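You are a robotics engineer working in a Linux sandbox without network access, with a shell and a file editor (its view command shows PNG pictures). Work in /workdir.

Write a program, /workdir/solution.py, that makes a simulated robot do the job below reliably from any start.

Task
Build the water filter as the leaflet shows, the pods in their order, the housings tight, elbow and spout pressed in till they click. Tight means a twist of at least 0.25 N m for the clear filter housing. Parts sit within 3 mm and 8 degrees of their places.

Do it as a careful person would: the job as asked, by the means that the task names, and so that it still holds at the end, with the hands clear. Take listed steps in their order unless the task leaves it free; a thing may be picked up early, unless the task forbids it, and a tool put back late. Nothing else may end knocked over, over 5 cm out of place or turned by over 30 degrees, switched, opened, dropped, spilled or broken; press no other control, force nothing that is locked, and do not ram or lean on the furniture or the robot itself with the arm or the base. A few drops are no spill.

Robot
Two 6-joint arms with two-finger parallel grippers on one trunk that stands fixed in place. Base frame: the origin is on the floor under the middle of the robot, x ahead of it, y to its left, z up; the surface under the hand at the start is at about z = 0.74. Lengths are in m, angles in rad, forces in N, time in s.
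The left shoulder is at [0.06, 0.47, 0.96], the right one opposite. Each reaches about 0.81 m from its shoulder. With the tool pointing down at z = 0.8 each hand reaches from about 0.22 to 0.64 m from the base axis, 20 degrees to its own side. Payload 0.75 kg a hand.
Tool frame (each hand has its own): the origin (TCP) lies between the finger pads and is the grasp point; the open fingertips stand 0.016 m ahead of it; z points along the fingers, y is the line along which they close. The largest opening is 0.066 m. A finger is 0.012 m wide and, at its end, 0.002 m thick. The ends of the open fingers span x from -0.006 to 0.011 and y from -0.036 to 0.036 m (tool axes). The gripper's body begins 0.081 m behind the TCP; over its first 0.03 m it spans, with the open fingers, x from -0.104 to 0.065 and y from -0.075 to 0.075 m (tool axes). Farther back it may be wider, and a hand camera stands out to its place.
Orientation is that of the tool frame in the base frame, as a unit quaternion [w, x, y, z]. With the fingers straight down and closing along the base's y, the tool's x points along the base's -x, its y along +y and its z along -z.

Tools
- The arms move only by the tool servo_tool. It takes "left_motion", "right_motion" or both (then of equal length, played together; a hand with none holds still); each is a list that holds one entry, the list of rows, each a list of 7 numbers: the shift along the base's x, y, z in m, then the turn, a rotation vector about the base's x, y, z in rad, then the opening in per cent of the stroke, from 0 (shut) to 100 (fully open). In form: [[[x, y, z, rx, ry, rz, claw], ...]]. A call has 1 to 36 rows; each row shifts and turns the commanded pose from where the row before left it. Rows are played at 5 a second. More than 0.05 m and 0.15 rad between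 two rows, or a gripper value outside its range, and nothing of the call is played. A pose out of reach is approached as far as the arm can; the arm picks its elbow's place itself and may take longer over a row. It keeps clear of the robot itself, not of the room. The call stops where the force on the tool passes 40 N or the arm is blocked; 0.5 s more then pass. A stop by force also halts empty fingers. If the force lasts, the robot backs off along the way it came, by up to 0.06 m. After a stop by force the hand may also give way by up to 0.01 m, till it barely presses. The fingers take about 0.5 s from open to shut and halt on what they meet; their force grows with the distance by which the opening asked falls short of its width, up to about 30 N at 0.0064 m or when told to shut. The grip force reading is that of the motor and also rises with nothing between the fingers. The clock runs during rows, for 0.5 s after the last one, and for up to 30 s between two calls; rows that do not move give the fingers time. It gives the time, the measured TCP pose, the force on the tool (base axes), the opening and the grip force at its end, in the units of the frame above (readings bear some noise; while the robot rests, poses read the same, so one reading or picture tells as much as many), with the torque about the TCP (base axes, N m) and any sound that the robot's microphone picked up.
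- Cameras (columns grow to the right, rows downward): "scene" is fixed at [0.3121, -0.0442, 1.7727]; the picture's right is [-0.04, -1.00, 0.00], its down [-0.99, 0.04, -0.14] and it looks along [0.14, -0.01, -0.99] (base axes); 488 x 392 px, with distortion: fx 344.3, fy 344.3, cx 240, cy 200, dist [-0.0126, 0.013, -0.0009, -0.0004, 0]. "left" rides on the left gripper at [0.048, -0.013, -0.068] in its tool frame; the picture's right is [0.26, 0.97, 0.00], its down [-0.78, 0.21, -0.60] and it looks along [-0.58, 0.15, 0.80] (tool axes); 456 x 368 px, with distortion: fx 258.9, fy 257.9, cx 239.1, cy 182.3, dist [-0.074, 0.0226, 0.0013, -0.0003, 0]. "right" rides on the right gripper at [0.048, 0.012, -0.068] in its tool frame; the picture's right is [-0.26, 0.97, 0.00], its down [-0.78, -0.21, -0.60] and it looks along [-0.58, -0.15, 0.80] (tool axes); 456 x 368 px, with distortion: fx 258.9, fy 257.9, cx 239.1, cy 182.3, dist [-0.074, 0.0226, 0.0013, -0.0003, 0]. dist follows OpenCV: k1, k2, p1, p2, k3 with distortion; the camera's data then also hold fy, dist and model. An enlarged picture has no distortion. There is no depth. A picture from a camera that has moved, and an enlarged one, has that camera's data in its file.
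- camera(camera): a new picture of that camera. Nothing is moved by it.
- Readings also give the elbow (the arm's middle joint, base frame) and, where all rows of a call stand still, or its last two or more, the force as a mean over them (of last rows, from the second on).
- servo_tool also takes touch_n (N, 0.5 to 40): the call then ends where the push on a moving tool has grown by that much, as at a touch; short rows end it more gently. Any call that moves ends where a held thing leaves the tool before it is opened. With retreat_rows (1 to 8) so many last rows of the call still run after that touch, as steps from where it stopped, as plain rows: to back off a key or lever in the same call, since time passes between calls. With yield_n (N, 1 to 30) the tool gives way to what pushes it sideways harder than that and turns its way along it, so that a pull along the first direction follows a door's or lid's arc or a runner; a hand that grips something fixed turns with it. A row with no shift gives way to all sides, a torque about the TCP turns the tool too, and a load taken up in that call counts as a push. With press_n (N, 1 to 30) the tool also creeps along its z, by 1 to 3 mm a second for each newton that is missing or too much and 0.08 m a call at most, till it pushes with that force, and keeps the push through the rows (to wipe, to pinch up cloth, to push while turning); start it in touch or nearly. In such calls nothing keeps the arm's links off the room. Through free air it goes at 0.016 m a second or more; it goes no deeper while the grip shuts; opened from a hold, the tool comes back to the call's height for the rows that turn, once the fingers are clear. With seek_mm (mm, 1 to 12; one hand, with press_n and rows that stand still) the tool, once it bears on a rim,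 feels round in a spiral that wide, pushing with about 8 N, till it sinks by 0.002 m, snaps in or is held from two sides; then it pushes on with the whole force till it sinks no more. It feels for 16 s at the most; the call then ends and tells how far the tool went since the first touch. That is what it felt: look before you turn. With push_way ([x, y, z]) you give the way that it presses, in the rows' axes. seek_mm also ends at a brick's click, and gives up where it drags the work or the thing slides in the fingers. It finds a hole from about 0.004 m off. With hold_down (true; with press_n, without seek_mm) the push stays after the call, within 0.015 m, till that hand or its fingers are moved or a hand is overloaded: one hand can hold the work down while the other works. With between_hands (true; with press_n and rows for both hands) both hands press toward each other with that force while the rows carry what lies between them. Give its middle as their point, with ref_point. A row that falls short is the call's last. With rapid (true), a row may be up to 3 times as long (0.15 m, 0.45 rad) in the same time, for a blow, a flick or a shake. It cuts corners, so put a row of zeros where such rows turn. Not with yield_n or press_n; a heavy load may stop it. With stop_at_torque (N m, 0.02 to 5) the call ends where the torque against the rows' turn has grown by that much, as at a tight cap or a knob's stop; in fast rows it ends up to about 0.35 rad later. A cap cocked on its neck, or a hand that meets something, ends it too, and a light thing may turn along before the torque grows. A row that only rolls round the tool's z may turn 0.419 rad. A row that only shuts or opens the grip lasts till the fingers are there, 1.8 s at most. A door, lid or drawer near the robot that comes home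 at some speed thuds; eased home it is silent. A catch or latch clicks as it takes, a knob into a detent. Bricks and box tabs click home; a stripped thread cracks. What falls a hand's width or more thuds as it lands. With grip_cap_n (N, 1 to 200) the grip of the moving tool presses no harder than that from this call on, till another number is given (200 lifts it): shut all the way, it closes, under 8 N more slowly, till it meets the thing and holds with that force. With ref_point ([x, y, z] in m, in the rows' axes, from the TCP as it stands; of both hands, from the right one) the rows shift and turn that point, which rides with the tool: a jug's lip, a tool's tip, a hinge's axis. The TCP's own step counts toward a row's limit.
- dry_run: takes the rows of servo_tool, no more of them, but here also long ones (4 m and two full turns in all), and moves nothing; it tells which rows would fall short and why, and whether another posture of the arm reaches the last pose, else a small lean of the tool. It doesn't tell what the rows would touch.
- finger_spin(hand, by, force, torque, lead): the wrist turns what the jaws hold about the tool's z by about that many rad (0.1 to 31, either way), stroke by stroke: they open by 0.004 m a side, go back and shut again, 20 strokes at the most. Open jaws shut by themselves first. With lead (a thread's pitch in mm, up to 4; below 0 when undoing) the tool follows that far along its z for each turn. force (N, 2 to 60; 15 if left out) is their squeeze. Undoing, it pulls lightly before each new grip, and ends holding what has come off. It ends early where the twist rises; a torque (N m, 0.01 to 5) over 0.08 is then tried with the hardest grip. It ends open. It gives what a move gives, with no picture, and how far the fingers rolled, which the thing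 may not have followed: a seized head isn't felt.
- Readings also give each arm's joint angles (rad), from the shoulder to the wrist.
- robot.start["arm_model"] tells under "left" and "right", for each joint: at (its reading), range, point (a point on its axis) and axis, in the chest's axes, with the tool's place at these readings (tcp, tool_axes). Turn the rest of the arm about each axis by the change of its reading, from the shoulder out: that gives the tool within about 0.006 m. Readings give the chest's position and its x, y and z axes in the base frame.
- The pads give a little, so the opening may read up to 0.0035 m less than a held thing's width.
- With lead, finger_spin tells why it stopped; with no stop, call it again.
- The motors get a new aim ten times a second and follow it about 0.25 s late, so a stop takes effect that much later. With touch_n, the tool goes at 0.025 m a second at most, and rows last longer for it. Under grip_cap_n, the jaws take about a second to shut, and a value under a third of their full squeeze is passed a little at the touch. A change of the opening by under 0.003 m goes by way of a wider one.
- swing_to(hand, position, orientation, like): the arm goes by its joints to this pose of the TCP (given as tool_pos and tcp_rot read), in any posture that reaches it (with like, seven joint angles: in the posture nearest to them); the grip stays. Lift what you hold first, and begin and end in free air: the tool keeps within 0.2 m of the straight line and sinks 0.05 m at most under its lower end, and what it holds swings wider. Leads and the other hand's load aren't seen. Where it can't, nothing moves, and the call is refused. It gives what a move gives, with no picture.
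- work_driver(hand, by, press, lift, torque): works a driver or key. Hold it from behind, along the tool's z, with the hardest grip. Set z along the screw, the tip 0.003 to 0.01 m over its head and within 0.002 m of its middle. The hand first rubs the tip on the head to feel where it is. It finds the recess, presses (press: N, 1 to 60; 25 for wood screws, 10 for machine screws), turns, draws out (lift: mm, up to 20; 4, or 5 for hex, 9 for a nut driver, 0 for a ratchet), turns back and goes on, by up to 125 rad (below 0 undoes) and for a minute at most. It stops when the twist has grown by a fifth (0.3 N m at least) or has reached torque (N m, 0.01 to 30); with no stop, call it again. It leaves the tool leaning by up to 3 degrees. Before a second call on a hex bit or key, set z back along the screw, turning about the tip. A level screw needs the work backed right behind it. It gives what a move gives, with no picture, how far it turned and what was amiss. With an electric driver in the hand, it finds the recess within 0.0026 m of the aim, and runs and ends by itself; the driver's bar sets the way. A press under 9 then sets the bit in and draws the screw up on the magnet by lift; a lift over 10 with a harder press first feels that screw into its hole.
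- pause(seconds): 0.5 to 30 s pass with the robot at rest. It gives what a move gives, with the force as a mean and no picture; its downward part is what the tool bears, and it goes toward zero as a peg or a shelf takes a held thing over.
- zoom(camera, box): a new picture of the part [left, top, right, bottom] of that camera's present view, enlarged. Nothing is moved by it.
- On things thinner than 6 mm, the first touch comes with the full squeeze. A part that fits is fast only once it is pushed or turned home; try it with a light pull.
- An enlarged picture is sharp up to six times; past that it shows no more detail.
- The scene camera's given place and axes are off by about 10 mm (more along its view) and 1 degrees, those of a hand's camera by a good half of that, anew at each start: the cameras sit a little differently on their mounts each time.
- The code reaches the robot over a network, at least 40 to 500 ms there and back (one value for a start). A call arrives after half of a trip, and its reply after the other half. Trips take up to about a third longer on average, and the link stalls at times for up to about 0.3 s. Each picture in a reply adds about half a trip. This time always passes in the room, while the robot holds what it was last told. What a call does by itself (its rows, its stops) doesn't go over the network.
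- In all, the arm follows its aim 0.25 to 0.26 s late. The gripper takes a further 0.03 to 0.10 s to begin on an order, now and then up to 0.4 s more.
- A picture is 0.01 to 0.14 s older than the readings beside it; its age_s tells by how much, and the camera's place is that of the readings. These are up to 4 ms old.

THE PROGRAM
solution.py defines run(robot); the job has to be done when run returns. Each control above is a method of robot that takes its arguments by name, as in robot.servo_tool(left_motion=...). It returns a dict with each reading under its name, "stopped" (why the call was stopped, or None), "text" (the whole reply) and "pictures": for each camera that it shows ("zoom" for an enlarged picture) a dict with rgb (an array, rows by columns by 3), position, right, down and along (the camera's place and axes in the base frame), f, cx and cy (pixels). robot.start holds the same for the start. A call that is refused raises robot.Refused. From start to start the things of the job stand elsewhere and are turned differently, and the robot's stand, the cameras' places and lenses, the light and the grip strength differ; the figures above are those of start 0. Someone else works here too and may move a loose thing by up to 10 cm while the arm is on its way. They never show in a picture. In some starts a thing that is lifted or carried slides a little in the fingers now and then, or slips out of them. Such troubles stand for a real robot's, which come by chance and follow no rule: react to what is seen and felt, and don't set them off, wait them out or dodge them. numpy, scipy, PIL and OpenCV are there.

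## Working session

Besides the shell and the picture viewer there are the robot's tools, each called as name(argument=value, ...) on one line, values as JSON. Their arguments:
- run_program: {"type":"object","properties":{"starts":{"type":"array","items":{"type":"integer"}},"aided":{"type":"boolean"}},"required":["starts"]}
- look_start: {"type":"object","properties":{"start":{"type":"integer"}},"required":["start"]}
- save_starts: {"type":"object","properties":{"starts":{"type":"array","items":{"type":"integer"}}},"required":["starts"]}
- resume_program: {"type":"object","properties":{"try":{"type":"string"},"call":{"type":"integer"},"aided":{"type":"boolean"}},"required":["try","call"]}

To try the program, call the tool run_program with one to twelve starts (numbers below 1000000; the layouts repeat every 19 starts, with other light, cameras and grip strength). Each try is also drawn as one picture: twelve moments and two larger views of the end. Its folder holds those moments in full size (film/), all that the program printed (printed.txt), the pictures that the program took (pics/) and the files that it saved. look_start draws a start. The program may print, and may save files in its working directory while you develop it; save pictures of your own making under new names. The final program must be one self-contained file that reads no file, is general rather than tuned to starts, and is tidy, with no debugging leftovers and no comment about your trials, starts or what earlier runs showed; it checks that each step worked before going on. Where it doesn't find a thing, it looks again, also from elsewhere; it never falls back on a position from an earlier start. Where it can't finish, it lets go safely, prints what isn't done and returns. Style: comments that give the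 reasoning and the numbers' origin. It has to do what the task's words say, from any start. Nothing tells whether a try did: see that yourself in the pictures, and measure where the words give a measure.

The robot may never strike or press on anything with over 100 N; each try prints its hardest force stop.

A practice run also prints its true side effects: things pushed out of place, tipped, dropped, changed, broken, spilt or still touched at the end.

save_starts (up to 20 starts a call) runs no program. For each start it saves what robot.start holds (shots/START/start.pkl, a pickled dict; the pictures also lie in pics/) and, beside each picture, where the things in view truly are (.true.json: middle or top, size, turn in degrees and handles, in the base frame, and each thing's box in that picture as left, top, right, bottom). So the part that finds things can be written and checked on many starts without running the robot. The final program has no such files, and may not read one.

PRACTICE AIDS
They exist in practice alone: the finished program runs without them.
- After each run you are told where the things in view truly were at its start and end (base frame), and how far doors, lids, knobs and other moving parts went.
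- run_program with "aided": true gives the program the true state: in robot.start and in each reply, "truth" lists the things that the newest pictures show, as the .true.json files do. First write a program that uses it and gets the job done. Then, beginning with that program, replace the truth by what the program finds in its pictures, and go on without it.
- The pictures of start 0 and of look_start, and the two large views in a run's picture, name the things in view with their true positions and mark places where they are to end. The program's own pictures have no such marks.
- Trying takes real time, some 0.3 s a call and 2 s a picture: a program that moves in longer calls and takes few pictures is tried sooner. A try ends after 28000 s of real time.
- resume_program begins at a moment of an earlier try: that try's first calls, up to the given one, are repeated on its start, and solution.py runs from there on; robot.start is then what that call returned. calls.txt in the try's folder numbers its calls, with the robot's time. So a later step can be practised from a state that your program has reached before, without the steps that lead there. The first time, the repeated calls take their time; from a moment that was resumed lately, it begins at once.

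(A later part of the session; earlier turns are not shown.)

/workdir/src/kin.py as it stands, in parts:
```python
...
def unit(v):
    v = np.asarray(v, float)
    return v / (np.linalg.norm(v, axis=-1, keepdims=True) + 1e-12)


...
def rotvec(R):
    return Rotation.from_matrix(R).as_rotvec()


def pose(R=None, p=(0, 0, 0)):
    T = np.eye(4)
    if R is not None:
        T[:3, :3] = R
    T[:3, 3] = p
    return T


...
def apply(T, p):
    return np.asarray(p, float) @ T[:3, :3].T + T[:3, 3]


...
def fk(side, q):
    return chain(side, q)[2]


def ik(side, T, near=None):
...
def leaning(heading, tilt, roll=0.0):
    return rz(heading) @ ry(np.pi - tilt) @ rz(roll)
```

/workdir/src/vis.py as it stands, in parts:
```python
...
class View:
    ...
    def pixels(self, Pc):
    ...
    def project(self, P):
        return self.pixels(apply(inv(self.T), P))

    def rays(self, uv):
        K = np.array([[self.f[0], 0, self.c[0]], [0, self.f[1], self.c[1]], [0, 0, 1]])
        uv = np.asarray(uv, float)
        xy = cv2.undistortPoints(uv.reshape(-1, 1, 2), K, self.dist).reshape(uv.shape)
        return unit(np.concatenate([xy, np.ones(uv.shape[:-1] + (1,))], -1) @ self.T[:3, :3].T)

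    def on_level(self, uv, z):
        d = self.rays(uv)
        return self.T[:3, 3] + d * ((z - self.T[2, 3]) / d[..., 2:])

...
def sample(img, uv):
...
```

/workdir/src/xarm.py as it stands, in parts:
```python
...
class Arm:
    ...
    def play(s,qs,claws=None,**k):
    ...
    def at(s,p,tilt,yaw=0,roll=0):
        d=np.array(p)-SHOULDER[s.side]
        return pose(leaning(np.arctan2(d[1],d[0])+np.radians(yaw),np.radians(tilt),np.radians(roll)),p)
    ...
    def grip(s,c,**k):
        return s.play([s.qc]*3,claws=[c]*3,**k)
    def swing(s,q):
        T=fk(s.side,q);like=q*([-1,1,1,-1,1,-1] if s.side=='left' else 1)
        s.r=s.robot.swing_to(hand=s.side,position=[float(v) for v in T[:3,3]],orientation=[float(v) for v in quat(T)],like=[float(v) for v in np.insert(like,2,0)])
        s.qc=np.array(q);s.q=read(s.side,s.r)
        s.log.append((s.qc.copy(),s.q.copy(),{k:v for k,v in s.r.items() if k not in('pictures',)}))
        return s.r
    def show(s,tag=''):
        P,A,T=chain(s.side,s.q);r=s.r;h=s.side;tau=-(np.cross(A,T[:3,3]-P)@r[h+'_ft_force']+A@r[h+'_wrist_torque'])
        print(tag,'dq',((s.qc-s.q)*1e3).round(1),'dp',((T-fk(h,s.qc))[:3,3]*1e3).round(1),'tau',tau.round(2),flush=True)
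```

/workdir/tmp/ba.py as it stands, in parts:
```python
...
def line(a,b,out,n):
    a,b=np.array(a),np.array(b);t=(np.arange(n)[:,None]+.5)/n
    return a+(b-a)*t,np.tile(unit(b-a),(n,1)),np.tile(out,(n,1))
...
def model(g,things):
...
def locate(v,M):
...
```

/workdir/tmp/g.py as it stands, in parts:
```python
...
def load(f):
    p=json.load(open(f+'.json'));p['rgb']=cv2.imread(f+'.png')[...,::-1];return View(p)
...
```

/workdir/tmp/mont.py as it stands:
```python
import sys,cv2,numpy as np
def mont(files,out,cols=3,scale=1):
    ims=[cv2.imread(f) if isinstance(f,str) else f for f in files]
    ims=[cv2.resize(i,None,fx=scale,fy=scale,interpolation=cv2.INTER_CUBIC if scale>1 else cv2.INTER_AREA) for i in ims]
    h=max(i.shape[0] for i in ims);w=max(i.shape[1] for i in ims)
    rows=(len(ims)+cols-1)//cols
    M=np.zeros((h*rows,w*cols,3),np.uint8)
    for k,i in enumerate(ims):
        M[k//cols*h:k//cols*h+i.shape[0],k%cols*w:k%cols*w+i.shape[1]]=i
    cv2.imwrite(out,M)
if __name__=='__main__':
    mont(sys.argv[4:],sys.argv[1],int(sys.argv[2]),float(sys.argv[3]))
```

```bash
cd /workdir
cat > solution.py <<'E'
import sys;sys.path.insert(0,'/workdir/src')
from xarm import *
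from vis import View
from scipy.optimize import least_squares
def look(h,cam,tgt):
    sg=1 if h=='left' else -1
    c=np.array([.047,-.012*sg,-.067]);d=unit(np.array([-.40,.152*sg,.9]));w=unit(np.array(tgt)-cam)
    s=least_squares(lambda x:leaning(*x)@d-w,[np.arctan2(w[1],w[0]),.5])
    R=leaning(*s.x);return pose(R,np.array(cam)-R@c)
SH=[('right',[.25,-.335,.90],[.41,-.335,.79],.07),('right',[.41,-.50,.90],[.41,-.335,.79],.07),('right',[.40,-.36,1.0],[.41,-.335,.79],.07),
('right',[.53,-.56,.93],[.55,-.335,.84],.2),('right',[.33,-.40,.95],[.55,-.335,.84],.2),('right',[.33,-.40,.95],[.53,-.335,.79],.07),('right',[.33,-.40,.95],[.53,-.265,.81],.2),
('right',[.38,-.12,.87],[.55,-.12,.79],.08),('right',[.38,-.12,.87],[.55,-.183,.78],.08),('right',[.5,-.14,1.0],[.55,-.12,.79],.07),('right',[.5,-.14,1.0],[.55,-.183,.78],.06),('right',[.27,-.04,.86],[.415,-.039,.762],.07),('right',[.27,-.04,.86],[.408,.05,.76],.07),('right',[.40,-.12,1.0],[.454,-.207,.82],.07),('right',[.40,-.12,1.0],[.411,-.136,.77],.06),
('left',[.34,.30,.90],[.52,.235,.805],.18),('left',[.34,.30,.90],[.52,.235,.76],.09),('left',[.45,.10,.90],[.665,.08,.77],.12),('left',[.34,.32,.88],[.34,.17,.76],.1)]
def run(robot):
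    sys.stdout=open('log.txt','w')
    A={h:Arm(robot,h) for h in('left','right')}
    out={'start':robot.start,'pics':[],'geo':[]}
    park=lambda h:A[h].swing(ik(h,A[h].at([0.3,0.55*(1 if h=='left' else -1),1.05],0)))
    for h in A:park(h)
    rng=np.random.default_rng(1)
    def shot(h,tgt,size):
        a=A[h];full=robot.camera(camera=h)['pictures'][h];v=View(full);u=v.project(tgt);w=size/2*v.f[0]/np.linalg.norm(v.T[:3,3]-tgt)+8
        z=robot.zoom(camera=h,box=[max(0,int(u[0]-w)),max(0,int(u[1]-w*.8)),min(456,int(u[0]+w)),min(368,int(u[1]+w*.8))])['pictures']['zoom']
        out['geo'].append((h,a.q.copy(),full,z,{k:(A[k].q.copy(),A[k].r[k+'_grip_width']) for k in A}))
    for h,sg in(('left',1),('right',-1)):
        a=A[h]
        for i in range(16):
            for k in range(5000):
                tgt=np.array([0.55,-0.03+0.05*sg,0.78])+rng.normal(size=3)*[.02,.04,0]
                p=np.array([rng.uniform(.33,.68),sg*rng.uniform(-.05,.3),rng.uniform(.95,1.02)])
                T=a.at(p,rng.uniform(-10,45),rng.uniform(-70,70),rng.uniform(-60,60))
                q=ik(h,T,np.zeros(6))
                if q is None or q[2]<0.45 or q[1]>1.15 or q[4]<0.2:continue
                c=apply(T,[.047,-.012*sg,-.067]);al=T[:3,:3]@[-.577,.152*sg,.803]
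                if unit(tgt-c)@al>np.cos(.3) and (unit(tgt-c)-al)@T[:3,0]>0.1:break
            a.swing(q);a.play([q])
            out['pics'].append((h,a.qc.copy(),a.q.copy(),robot.camera(camera=h)['pictures'][h],a.r))
        last=None
        for hh,cam,tgt,size in SH:
            if hh!=h:continue
            if cam!=last:
                T=look(h,cam,tgt);U=fk(h,a.qc);U[2,3]=max(U[2,3],1.0);a.swing(ik(h,U))
                U=T.copy();U[2,3]=1.0;a.swing(ik(h,U));a.swing(ik(h,T));a.play([a.qc]);a.show()
            last=cam;shot(h,tgt,size)
        U=fk(h,a.qc);U[2,3]=max(U[2,3],1.0);a.swing(ik(h,U))
        park(h);out['log'+h]=a.log
    l,r=A['left'],A['right']
    l.swing(ik('left',look('left',[.38,.25,1.02],[.38,-.08,1.02])));l.play([l.qc])
    for hd,cl in((0,100),(90,100),(90,30),(-90,100),(45,100)):
        r.swing(ik('right',pose(leaning(np.radians(hd),0),[.38,-.08,.96])));r.grip(cl);shot('left',[.38,-.08,1.03],.26)
    for cl in(75,50,25,0):
        l.grip(cl);r.grip(cl);shot('left',[.38,-.08,.97],.08);shot('right',[.38,-.08,.95],.06)
    pickle.dump(out,open('out.pkl','wb'))
if __name__=='__main__':
    for h,c,t,s in SH:T=look(h,c,t);print(T[:3,3],ik(h,T))
    print(ik('left',look('left',[.38,.25,1.02],[.38,-.08,1.02])))
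E
python3 solution.py
```

```text
[ 0.3258 -0.3329  0.8669] [ 0.6223 -0.1726  2.6055 -0.8222  0.3021  1.1789]
[ 0.408  -0.4238  0.8679] [-0.1554  0.2879  1.9824  0.5784  1.1462 -2.228 ]
[ 0.3898 -0.343   0.9197] [ 0.5531 -0.0468  2.1809 -0.4694  0.8062 -1.9139]
[ 0.5358 -0.479   0.9145] [-0.2943  0.6437  1.2886  0.7051  1.5521 -2.0823]
[ 0.4063 -0.3758  0.929 ] [ 0.1604 -0.2062  2.4372  0.6936  0.2991 -0.9013]
[ 0.3997 -0.375   0.9132] [ 0.1887 -0.1345  2.3324  0.3185  0.4929 -0.5653]
[ 0.3937 -0.3548  0.9228] [ 0.136  -0.1536  2.3687  0.7502  0.53   -1.2174]
[ 0.4601 -0.1185  0.8496] [ 0.8806  0.5049  1.7616 -1.007   0.5256  1.5196]
[ 0.4553 -0.1462  0.8479] [ 0.9079  0.5348  1.7014 -0.9194  0.7849  1.7276]
[ 0.5262 -0.119   0.9244] None
[ 0.5328 -0.1571  0.926 ] None
[ 0.346  -0.0374  0.8275] [ 1.1524  0.5741  1.6477 -0.712   0.7152  1.4611]
[0.3339 0.0039 0.8312] [ 1.1199  0.5487  1.7026 -0.5742  0.3775  0.8449]
[ 0.432  -0.1628  0.9369] [ 0.7221  0.463   1.3289 -0.0791  1.339   1.4416]
[ 0.4198 -0.121   0.9197] [0.7469 0.9811 0.5065 0.0667 2.0674 0.1642]
[0.4144 0.2714 0.8779] [-0.5075  0.0652  2.3434 -0.1352  0.0476  0.1429]
[0.4096 0.2726 0.8646] [-0.5068  0.1101  2.2495 -0.0548  0.2703  0.0788]
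[0.5271 0.091  0.8715] [-0.7722  0.646   1.3645  0.4723  0.6418 -0.8115]
[0.3377 0.2469 0.8414] [-0.4279  0.2129  2.1857 -0.6945  0.7566  1.8573]
[-0.3345  0.1328  1.8958  1.8844 -1.2373 -1.2048]
```

```bash
cd /workdir; sed -i 's/\[.5,-.14,1.0\]/[.46,-.2,1.0]/g; s/\[.34,.30,.90\]/[.35,.30,.92]/g; s/\[.45,.10,.90\]/[.45,.08,.94]/' solution.py; python3 solution.py | grep -c None
```

```text
0
```

run_program(starts=[0], aided=true)

```text
start 0: the program ran to its end; ended at 196 s after 234 calls; force stops 0; side effects: none; picture: runs/007_start0/film.png
truly, at the start (base frame, m): red sealing ring middle [0.34, 0.17, 0.762], turned -90.0 degrees; steel core tube middle [0.48, -0.265, 0.809], turned -90.0 degrees; blue end cap middle [0.408, 0.05, 0.76], turned -2.0 degrees; red sealing ring middle [0.34, 0.08, 0.762], turned -90.0 degrees; steel core tube middle [0.533, -0.265, 0.809], turned -90.0 degrees; blue end cap middle [0.661, -0.091, 0.748], turned 107.0 degrees; red sealing ring middle [0.34, -0.01, 0.762], turned -90.0 degrees; steel core tube middle [0.586, -0.265, 0.809], turned -90.0 degrees; blue end cap middle [0.422, 0.187, 0.76], turned -47.0 degrees; white cartridge middle [0.454, -0.207, 0.792], turned -115.0 degrees; black cartridge middle [0.651, -0.282, 0.78], turned -22.0 degrees; orange mineral pod middle [0.415, -0.039, 0.762], turned -53.0 degrees; green mineral pod middle [0.411, -0.136, 0.762], turned 149.0 degrees; yellow mineral pod middle [0.401, -0.272, 0.762], turned 3.0 degrees; purple mineral pod middle [0.32, -0.266, 0.762], turned -38.0 degrees; clear filter housing middle [0.709, 0.08, 0.796], turned -21.0 degrees
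truly, at the end (base frame, m): red sealing ring middle [0.34, 0.17, 0.762], turned -90.0 degrees; steel core tube middle [0.48, -0.265, 0.809], turned -90.0 degrees; blue end cap middle [0.408, 0.05, 0.76], turned -2.0 degrees; red sealing ring middle [0.34, 0.08, 0.762], turned -90.0 degrees; steel core tube middle [0.533, -0.265, 0.809], turned -90.0 degrees; blue end cap middle [0.661, -0.091, 0.748], turned 107.0 degrees; red sealing ring middle [0.34, -0.01, 0.762], turned -90.0 degrees; steel core tube middle [0.586, -0.265, 0.809], turned -90.0 degrees; blue end cap middle [0.422, 0.187, 0.76], turned -47.0 degrees; white cartridge middle [0.454, -0.207, 0.792], turned -115.0 degrees; black cartridge middle [0.651, -0.282, 0.78], turned -22.0 degrees; orange mineral pod middle [0.415, -0.039, 0.762], turned -53.0 degrees; green mineral pod middle [0.411, -0.136, 0.762], turned 149.0 degrees; yellow mineral pod middle [0.401, -0.272, 0.762], turned 3.0 degrees; purple mineral pod middle [0.32, -0.266, 0.762], turned -38.0 degrees; clear filter housing middle [0.709, 0.08, 0.796], turned -21.0 degrees
```

```bash
cd /workdir; cat runs/007*/log.txt; P=runs/007_start0/pics; python3 tmp/mont.py tmp/a.png 5 0.8 $(ls $P/*zoom.png | sed -n 1,19p);python3 tmp/mont.py tmp/b.png 4 0.9 $(ls $P/*zoom.png | sed -n 20,31p)
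```

```text
 dq [ 3.6 -4.7 -1.5 -0.3 -3.5 -1.1] dp [-2.1 -0.7 -2.8] tau [ 0.25  1.73  1.87  0.05  0.59 -0.  ]
 dq [ -4.3 -10.4  -0.3   1.8  -5.9  -4.5] dp [ 0.3  3.2 -6.9] tau [-0.11  0.98  0.95 -0.13  0.34 -0.02]
 dq [ 3.5 -5.3  0.7 -4.2 -0.8  1. ] dp [-1.3 -0.3 -1.9] tau [-0.06  0.89  0.87  0.18  0.06 -0.  ]
 dq [-2.5 -1.5 -2.2 -3.3 -2.4  3.7] dp [-1.4 -0.3 -1.3] tau [-0.    0.53  0.62  0.04  0.04 -0.01]
 dq [-3.7 -7.2 -1.   1.9 -0.6  3. ] dp [-1.5  1.2 -2.7] tau [-0.14  0.78  1.05 -0.48  0.11 -0.04]
 dq [ 3.8 -5.4  0.7 -0.3 -6.2 -3.1] dp [-0.3 -2.2 -1.9] tau [0.49 0.61 1.03 0.35 0.18 0.01]
 dq [ -3.5 -10.8   1.8   3.3  -1.4  -3.6] dp [-0.6  1.3 -4.8] tau [-0.28  0.82  0.66 -0.5   0.08 -0.07]
 dq [  3.1  -3.   -0.5  14.1  -6.  -16.6] dp [-1.1 -1.2 -2.1] tau [ 0.54  1.12  1.4  -0.03  0.48  0.01]
 dq [ 4.4 -7.  -3.2 -2.1 -3.5  1.2] dp [ 0.2 -3.9 -4.9] tau [ 0.26  1.42  1.14  0.25 -0.    0.01]
 dq [ -3.6 -10.8  -1.1   1.6  -4.1  -3. ] dp [-2.   0.6 -6.1] tau [-0.26  1.07  1.03 -0.14  0.33 -0.08]
 dq [ 2.7 -7.5 -0.3 -6.6 -3.6  5.2] dp [ 0.  -2.6 -4.4] tau [ 0.34  1.54  1.09  0.28  0.01 -0.  ]
 dq [-0.4 -9.   0.9 -5.4 -4.4  8.5] dp [-1.5  0.3 -4.2] tau [-0.11  1.03  0.47 -0.03 -0.16  0.03]
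```

View /workdir/tmp/a.png

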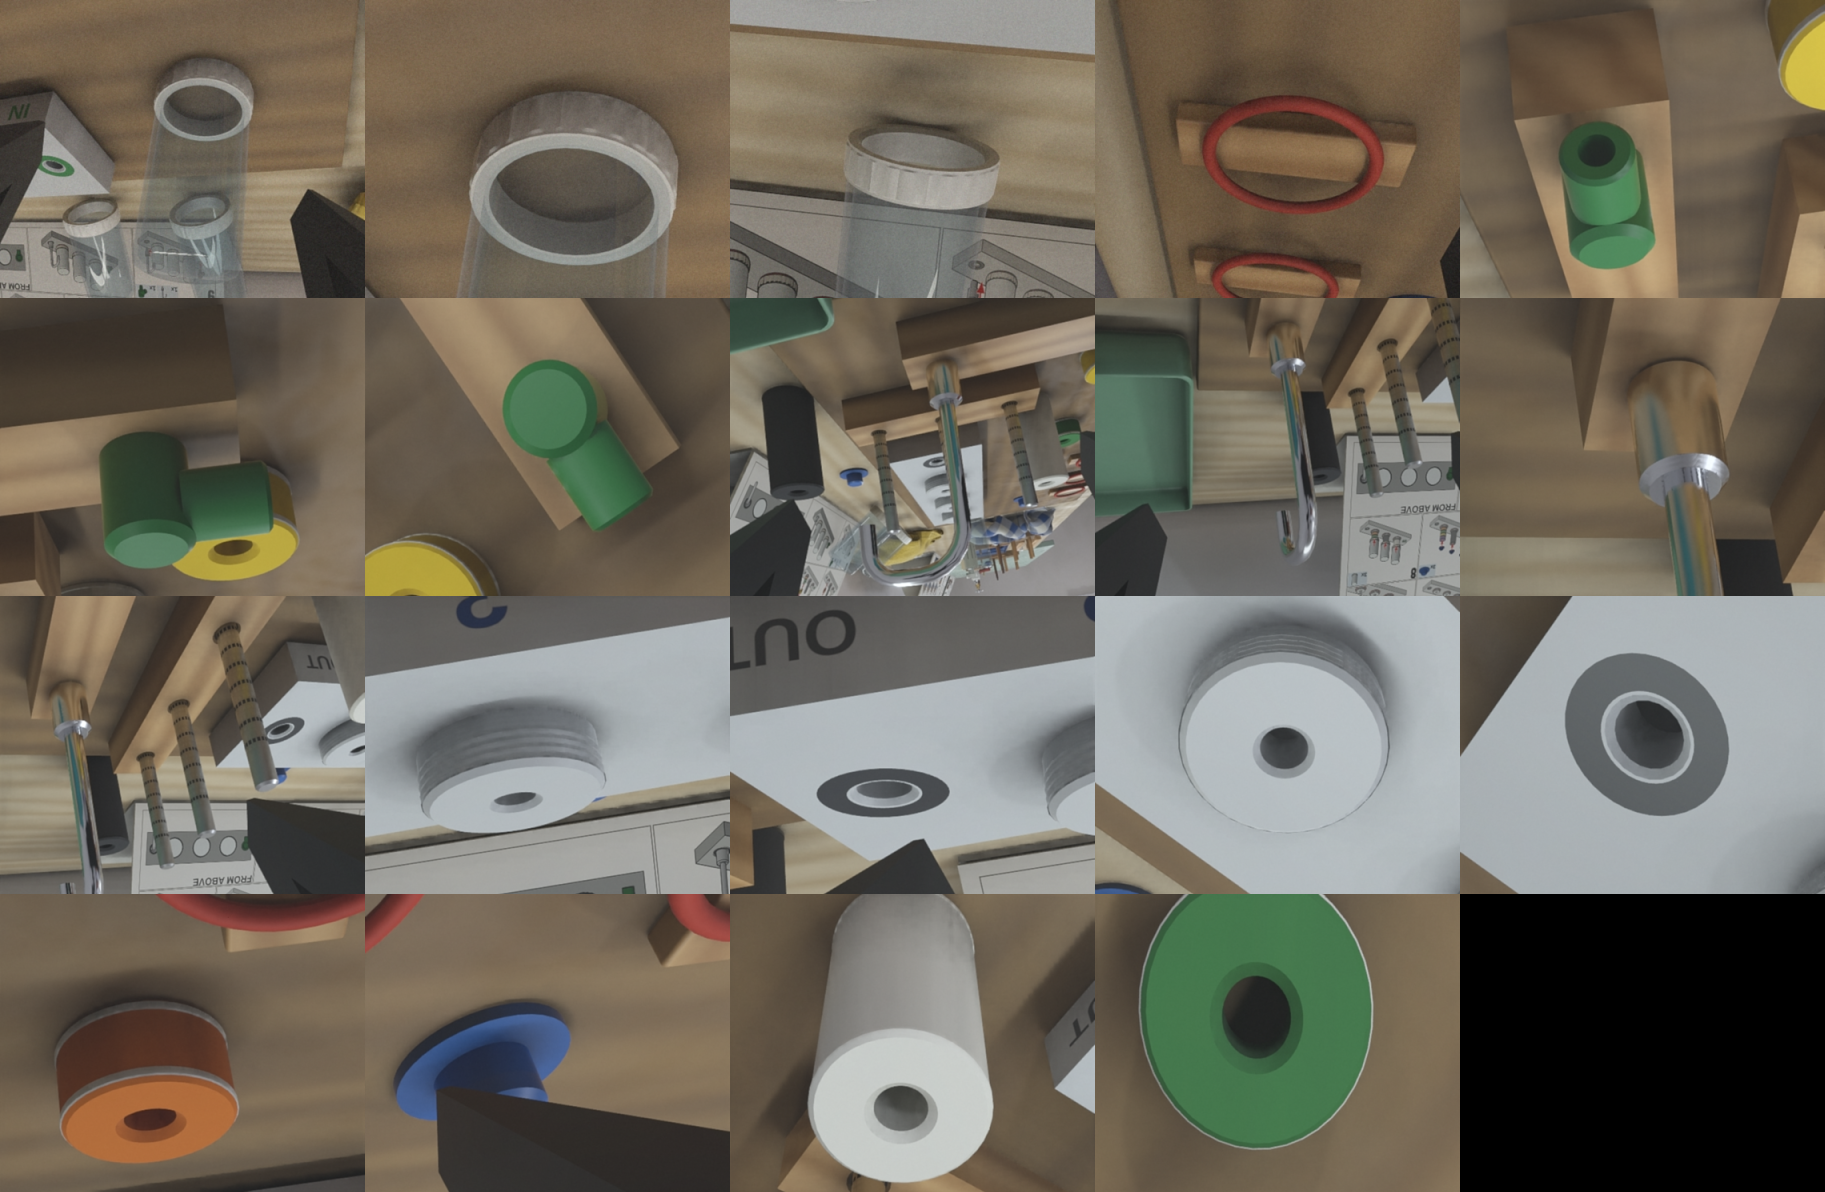

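View /workdir/tmp/b.png

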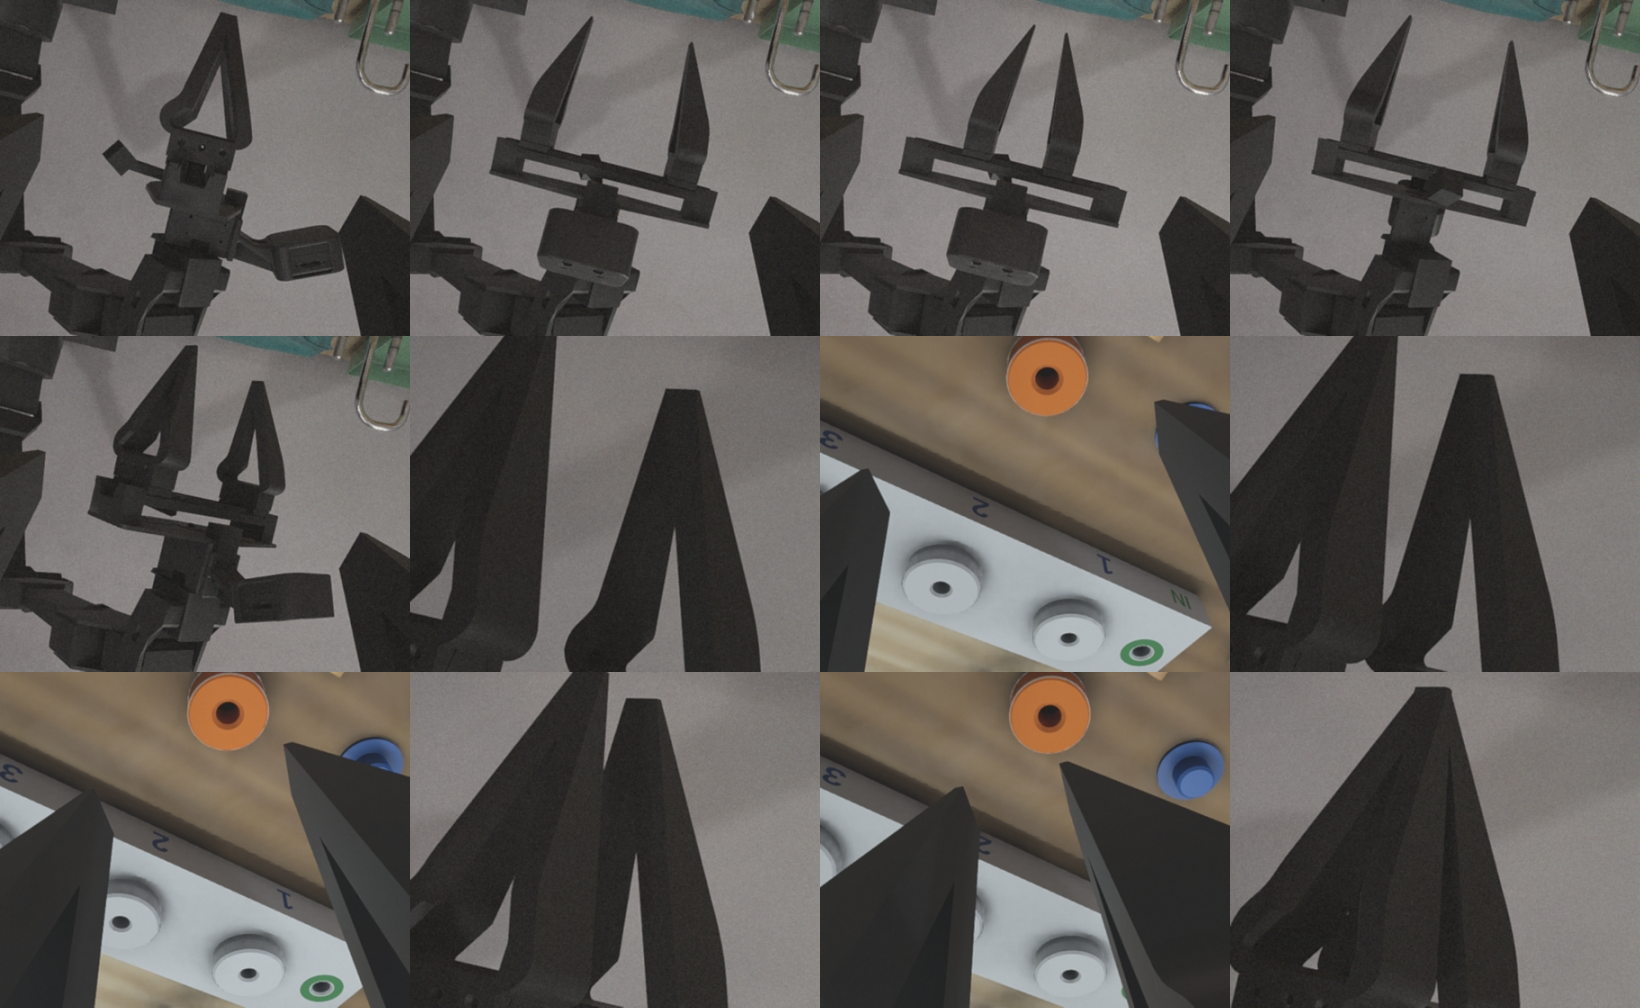

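```bash
cd /workdir; cat > tmp/geo.py <<'E'
from ba import *
import os
g=np.array([548.07,-30.1,781.7,45.39,175.5,152.23,14.73,794.57,90.15,5.1,22.5,19.5,28.2,23.18])/1e3
o=pickle.load(open('runs/007_start0/out.pkl','rb'));th=o['start']['truth'];th=th['things'] if isinstance(th,dict) else th
if not os.path.exists('tmp/c7.pkl'):
  M=model(g,th);CAL={}
  for h in('left','right'):
    pre=[]
    for hh,qc,q,pic,r in o['pics']:
        if hh!=h:continue
        v=locate(View(pic),M)
        if not v or v.good<80:continue
        tg,n,ok=v.obs;f=lambda T:np.sum((v.pixels(apply(inv(T),M[0][ok]))-tg[ok])*n[ok],1);r=f(v.T);w=1/(1+(r/.4)**2)/.3**2
        A=np.array([(f(v.T@pose(rot(e[:3]),e[3:]))-r)/1e-5 for e in np.eye(6)*1e-5]).T
        C=np.linalg.inv(A.T*w@A)+np.diag([.001]*3+[.0003]*3)**2
        pre.append((q,inv(fk(h,q))@v.told,inv(v.T),np.linalg.cholesky(np.linalg.inv(C)).T))
    sig=np.array([.012,.006,.006,.04,.04,.04]+[.005]*3+[.005]*3+[.006]*3)
    def res(y):
        x=y*sig;E=[y]
        for q,C,Ti,L in pre:
            e=Ti@pose(None,x[12:])@fk(h,q+x[:6])@C@pose(rot(x[6:9]),x[9:12]);E.append(L@np.r_[rotvec(e[:3,:3]),e[:3,3]])
        return np.concatenate(E)
    s=least_squares(res,np.zeros(15),loss='soft_l1',f_scale=2);CAL[h]=s.x*sig;print(h,len(pre),s.cost,(CAL[h]*1e3).round(1),(np.sqrt(np.diag(np.linalg.inv(s.jac.T@s.jac)))*sig*1e3).round(1),np.mean([p[1] for p in pre],0)[:3].ravel())
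  pickle.dump(CAL,open('tmp/c7.pkl','wb'))
CAL=pickle.load(open('tmp/c7.pkl','rb'))
def tool(h,q):x=CAL[h];return pose(None,x[12:])@fk(h,q+x[:6])
def view(i,z=True):
    h,q,full,zo,st=o['geo'][i];v=View(zo if z else full);x=CAL[h]
    v.T=tool(h,q)@inv(fk(h,q))@v.told@pose(rot(x[6:9]),x[9:12]);v.st=st;return v
def rect(v,org,ax,ay,xr,yr,s,step=10,gain=1):
    xs=np.arange(xr[0],xr[1],1/s);ys=np.arange(yr[1],yr[0],-1/s)
    P=np.array(org)+xs[None,:,None]*1e-3*np.array(ax)+ys[:,None,None]*1e-3*np.array(ay)
    im=np.clip(sample(v.rgb,v.project(P))[...,::-1]*float(gain),0,255).astype(np.uint8).copy();ov=im.copy()
    for x in range(-(-xr[0]//step)*step,xr[1],step):
        u=int((x-xr[0])*s);cv2.line(ov,(u,0),(u,9999),(0,255,255),1)
    for y in range(-(-yr[0]//step)*step,yr[1],step):
        u=int((yr[1]-y)*s);cv2.line(ov,(0,u),(9999,u),(0,255,255),1)
    im=cv2.addWeighted(im,.75,ov,.25,0)
    for x in range(-(-xr[0]//step)*step,xr[1],step):
        if step*s>35 or x%(2*step)==0:cv2.putText(im,str(x),(int((x-xr[0])*s)-10,10),0,.38,(255,255,0))
    for y in range(-(-yr[0]//step)*step,yr[1],step):cv2.putText(im,str(y),(0,int((yr[1]-y)*s)+4),0,.38,(255,255,0))
    return im
def tri(obs):
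    A=np.zeros((3,3));b=np.zeros(3)
    for i,u in obs:
        v=view(i);d=v.rays((np.array(u)-[i%5*365,i//5*298])/.8);N=np.eye(3)-np.outer(d,d);A+=N;b+=N@v.T[:3,3]
    return np.linalg.solve(A,b)
def face(v,p):d=np.array(p)-v.T[:3,3];return unit(np.cross(d,Z))
if __name__=='__main__':
  el=tri([(4,(612,249)),(5,(150,550)),(6,(549,408))]);print('elbow top',el)
  sp=tri([(7,(946,400)),(9,(1685,483))]);print('spout collar top',sp)
  print('boss',tri([(11,(518,802)),(13,(1284,752))]),'port',tri([(12,(884,793)),(14,(1648,737))]))
  ims=[]
  for i,ax in((19,0),(20,1)):
    v=view(i);T=tool('right',v.st['right'][0]);ims.append(rect(v,T[:3,3],T[:3,ax],T[:3,2],(-115,85) if ax==0 else (-100,100),(-200,30),3,gain=1.8))
  ims.append(rect(view(7),[sp[0],sp[1],0],X,Z,(-60,140),(740,970),3,gain=1.3))
  ims.append(rect(view(5),[el[0],el[1],0],X,Z,(-35,25),(760,825),10,5,gain=1.3))
  v=view(11);ims.append(rect(v,[.548,-.12,0],face(v,[.548,-.12,.79]),Z,(-30,30),(755,820),10,5,gain=1.3))
  v=view(16);ims.append(rect(v,[.408,.05,0],face(v,[.408,.05,.79]),Z,(-30,30),(730,795),10,5,gain=1.5))
  mont(ims,'tmp/a.png',3)
E
PYTHONPATH=tmp:src python3 tmp/geo.py
```

```text
Traceback (most recent call last):
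  File "/workdir/tmp/geo.py", line 1, in <module>
    from ba import *
  File "/workdir/tmp/ba.py", line 3, in <module>
    from vis import *
  File "/workdir/src/vis.py", line 2, in <module>
    import cv2
ModuleNotFoundError: No module named 'cv2'
```

View /workdir/tmp/a.png

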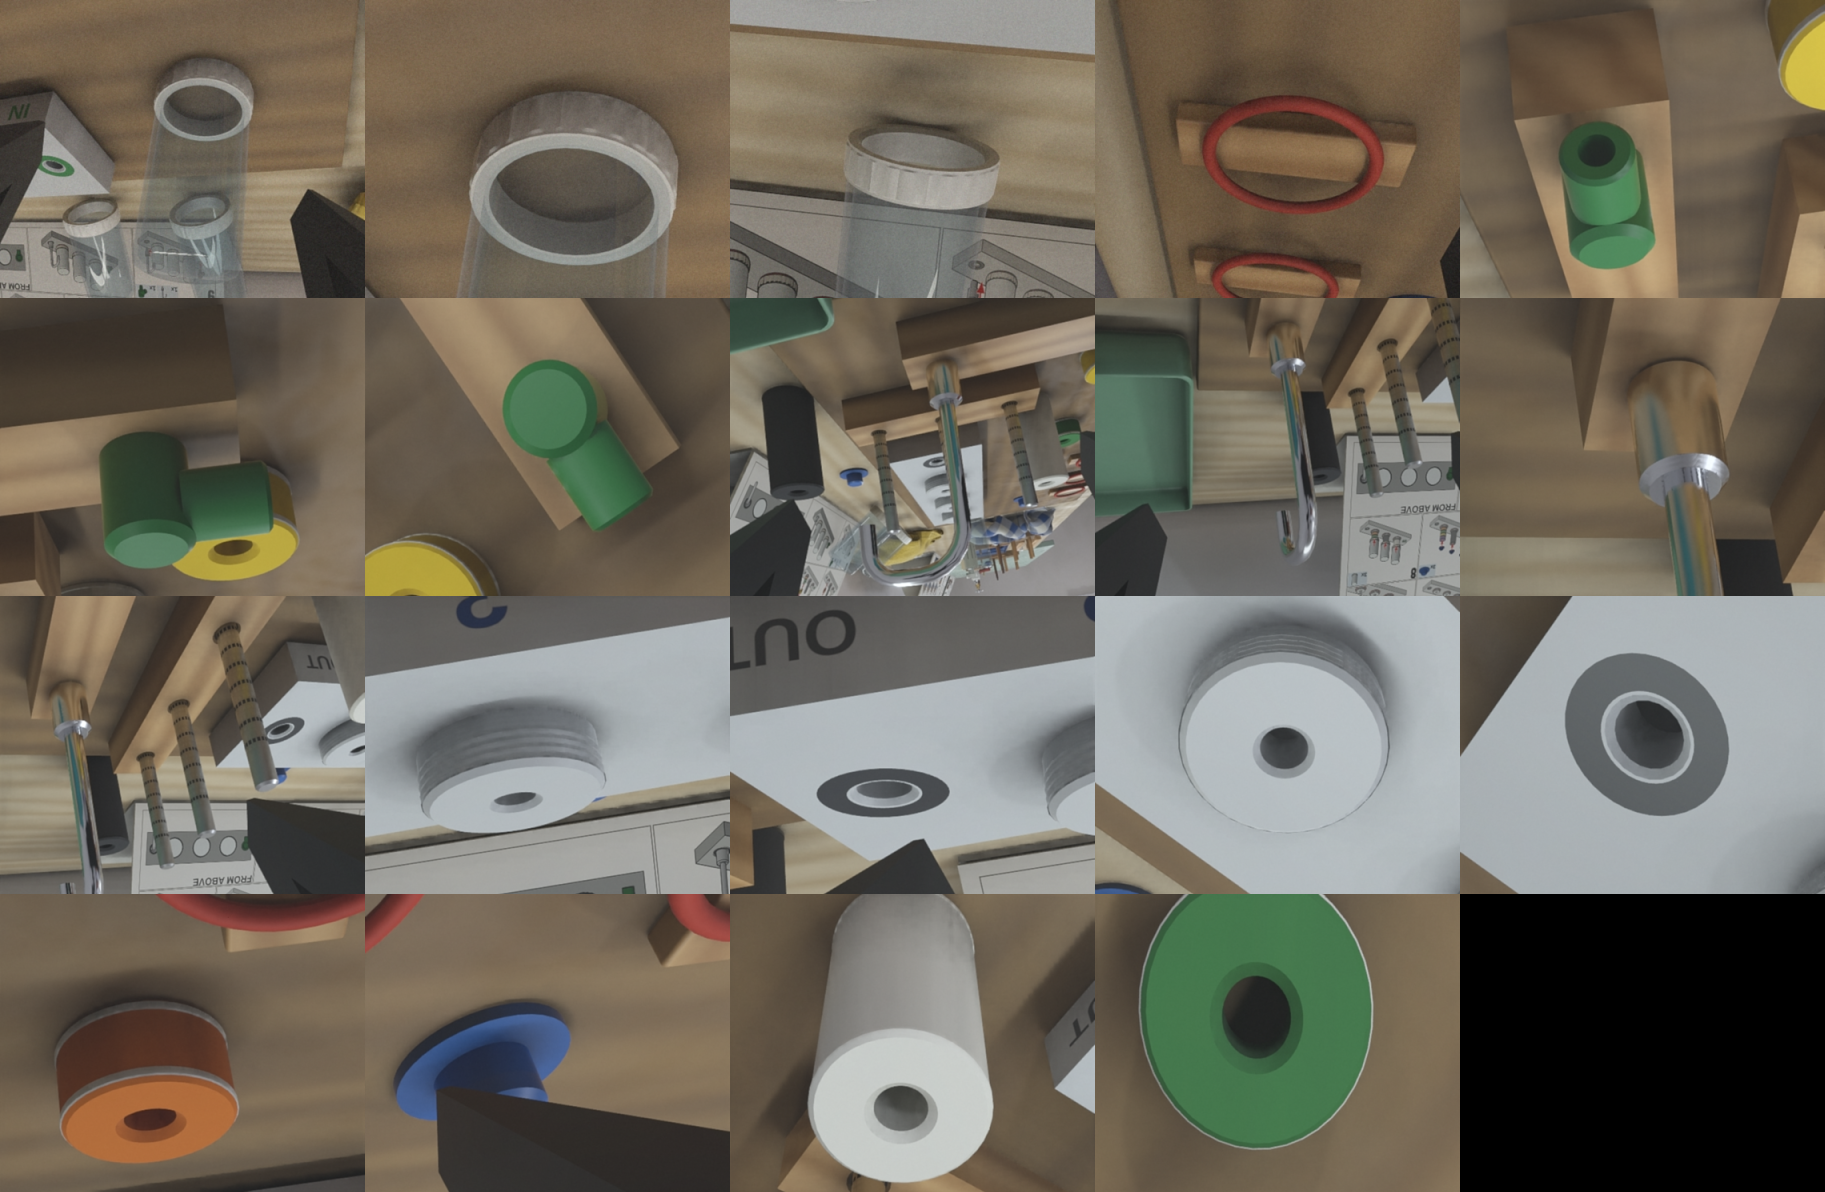

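```bash
cd /workdir; rm tmp/a.png; python3 tmp/geo.py
```

```text
left 16 30.912289262284332 [ 1.8  0.7  1.8 -0.9 11.3 19.6  0.3  2.4  2.3 -2.9 -1.5 -2.9  1.5 -1.6  1.3] [1.2 1.2 1.4 0.5 1.1 5.3 0.6 3.1 4.1 0.4 0.4 0.5 0.5 0.6 0.8] [ 0.2567 -0.7751 -0.5774  0.0483  0.9665  0.206   0.1532 -0.0124  0.0001 -0.5974  0.802  -0.0673]
right 16 50.946894420415276 [  5.    0.3  -0.2  -9.1 -32.8   3.7  -1.6  -3.2  -2.1   0.1  -5.    3.6  -6.8  -1.7  -0.6] [1.3 1.3 1.6 0.5 1.2 5.3 0.5 3.1 4.2 0.4 0.4 0.5 0.6 0.7 0.8] [-0.256  -0.7755 -0.5771  0.0465  0.9667 -0.2053 -0.1529  0.012   0.0001 -0.5971  0.8022 -0.0681]
elbow top [ 0.3846 -0.3922  0.8404]
spout collar top [ 0.528  -0.3354  0.8002]
boss [ 0.5482 -0.1194  0.7956] port [ 0.5479 -0.1821  0.7816]
```

View /workdir/tmp/a.png

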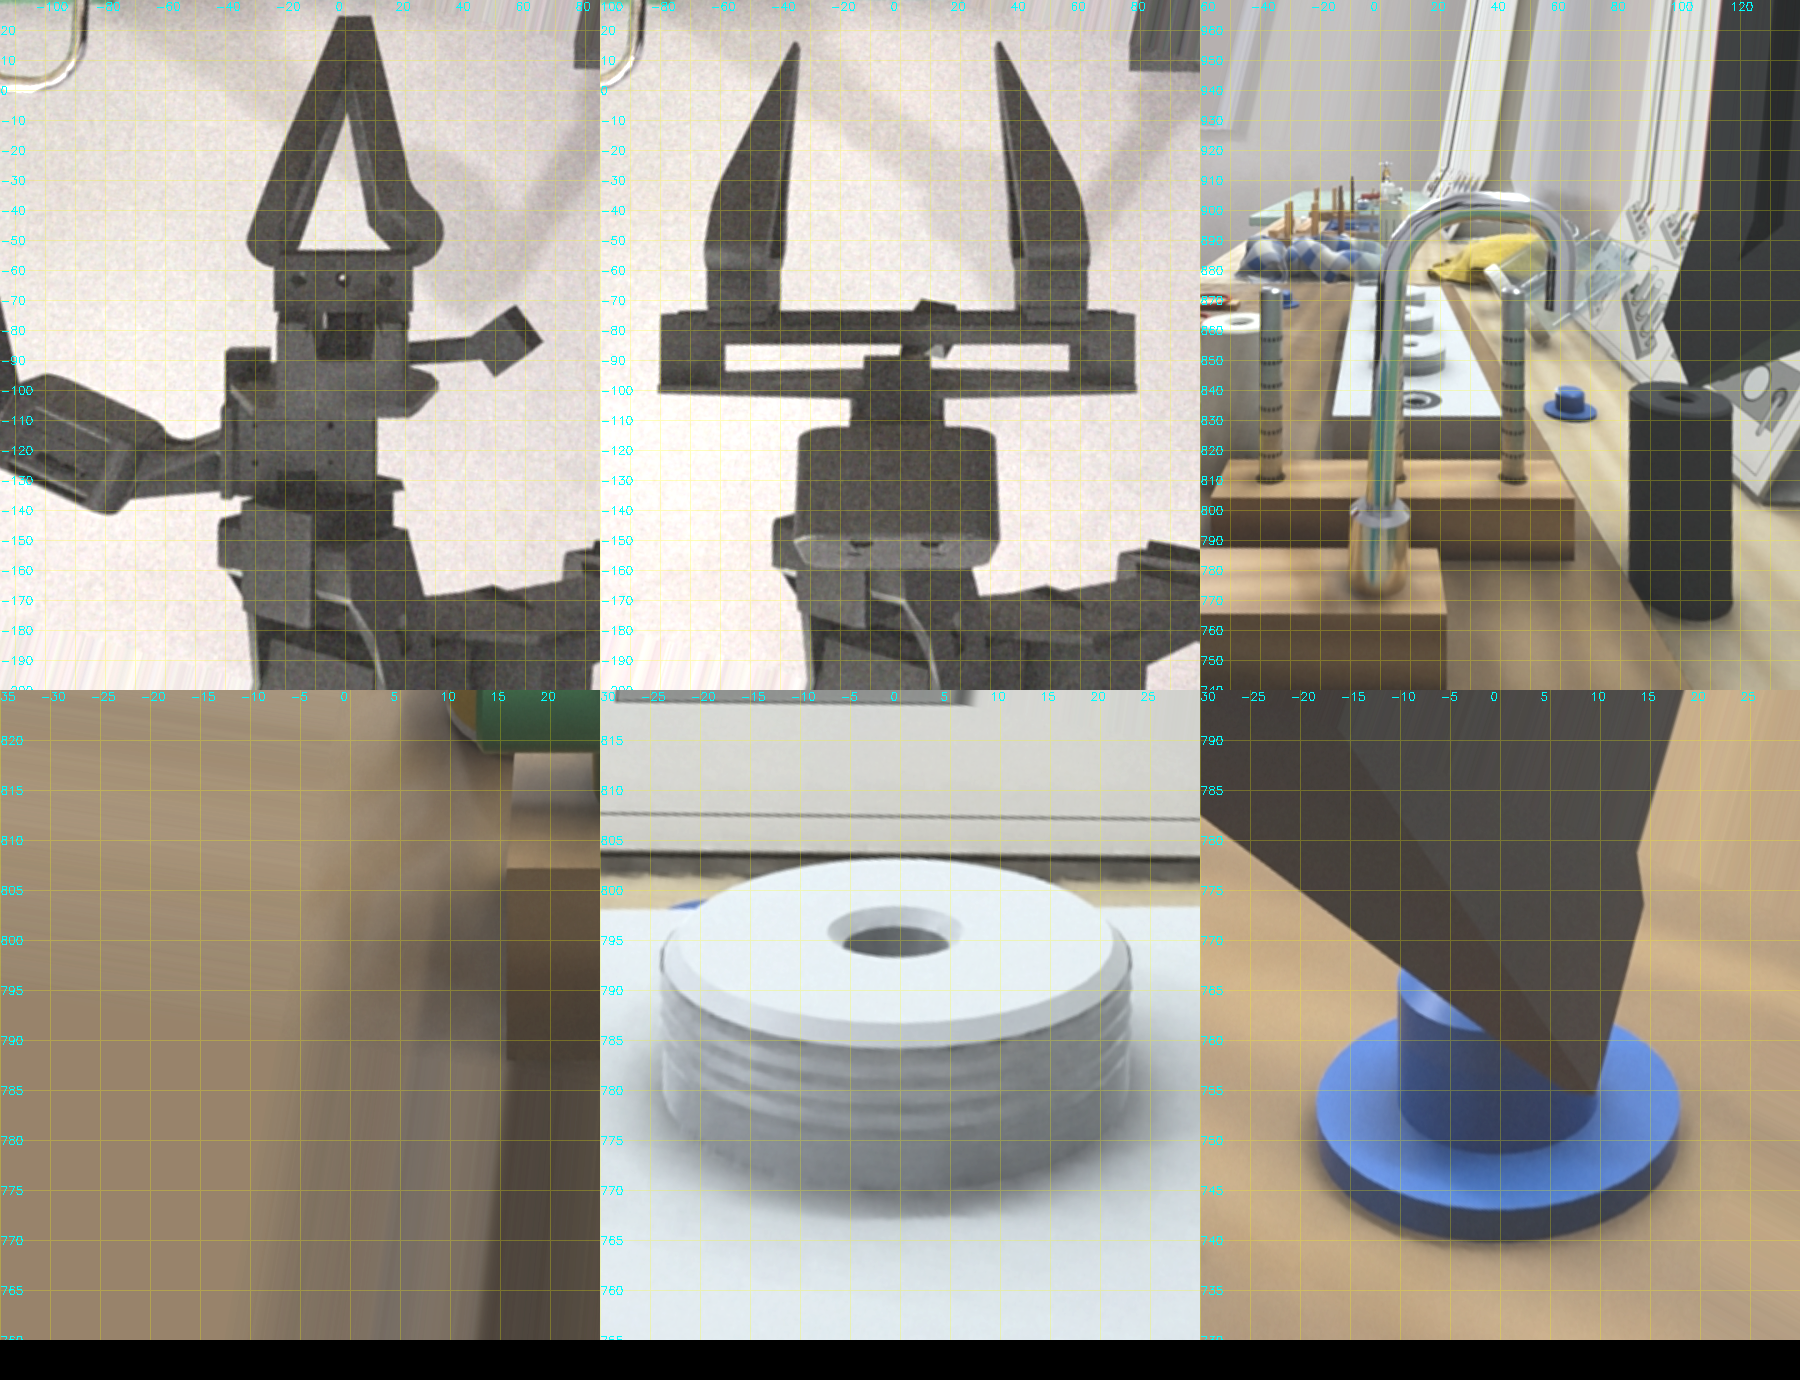

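```bash
cd /workdir
cat > tmp/geo2.py <<'E'
from geo import *
el=tri([(4,(1612,249)),(5,(150,550)),(6,(549,408))]);print('elbow top',el)
def lev(i,u,z):return view(i).on_level((np.array(u)-[i%5*365,i//5*298])/.8,z)
print('rack corners',tri([(4,(1514,120)),(6,(561,529))]),tri([(4,(1669,100)),(6,(561,529))]),tri([(4,(1514,120)),(6,(679,447))]),lev(9,(1584,448),.752),lev(9,(1615,448),.776))
print('bar',[lev(3,u,.76) for u in((1176,120),(1416,145),(1404,186),(1180,163))])
ims=[rect(view(5),[el[0],el[1],0],X,Z,(-35,25),(760,820),10,5,gain=1.3),rect(view(6),[el[0],el[1],.794],X,Y,(-35,25),(-30,30),10,5,gain=1.3)]
v=view(1);c=lev(1,(574,205),.766);print(c)
ims.append(rect(v,[c[0],c[1],0],face(v,c),Z,(-40,40),(725,805),7.5,5,gain=1.5))
ims.append(rect(v,c,X,Y,(-40,40),(-40,40),7.5,5,gain=1.5))
ims.append(rect(view(14),[.548,-.1823,.7817],X,Y,(-20,20),(-20,20),15,5,gain=1.2))
ims.append(rect(view(7),[.533,-.265,0],X,Z,(-85,85),(730,900),3.5,gain=1.5))
mont(ims,'tmp/a.png',3,.85)
E
python3 tmp/geo2.py
```

```text
elbow top [ 0.4208 -0.3358  0.801 ]
rack corners [ 0.395  -0.3364  0.7867] [ 0.399  -0.3188  0.7778] [ 0.3992 -0.3527  0.7776] [ 0.5825 -0.3443  0.752 ] [ 0.5504 -0.3439  0.776 ]
bar [array([0.3037, 0.1812, 0.76  ]), array([0.3747, 0.1811, 0.76  ]), array([0.3763, 0.1606, 0.76  ]), array([0.3033, 0.1601, 0.76  ])]
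[0.5271 0.2392 0.766 ]
```

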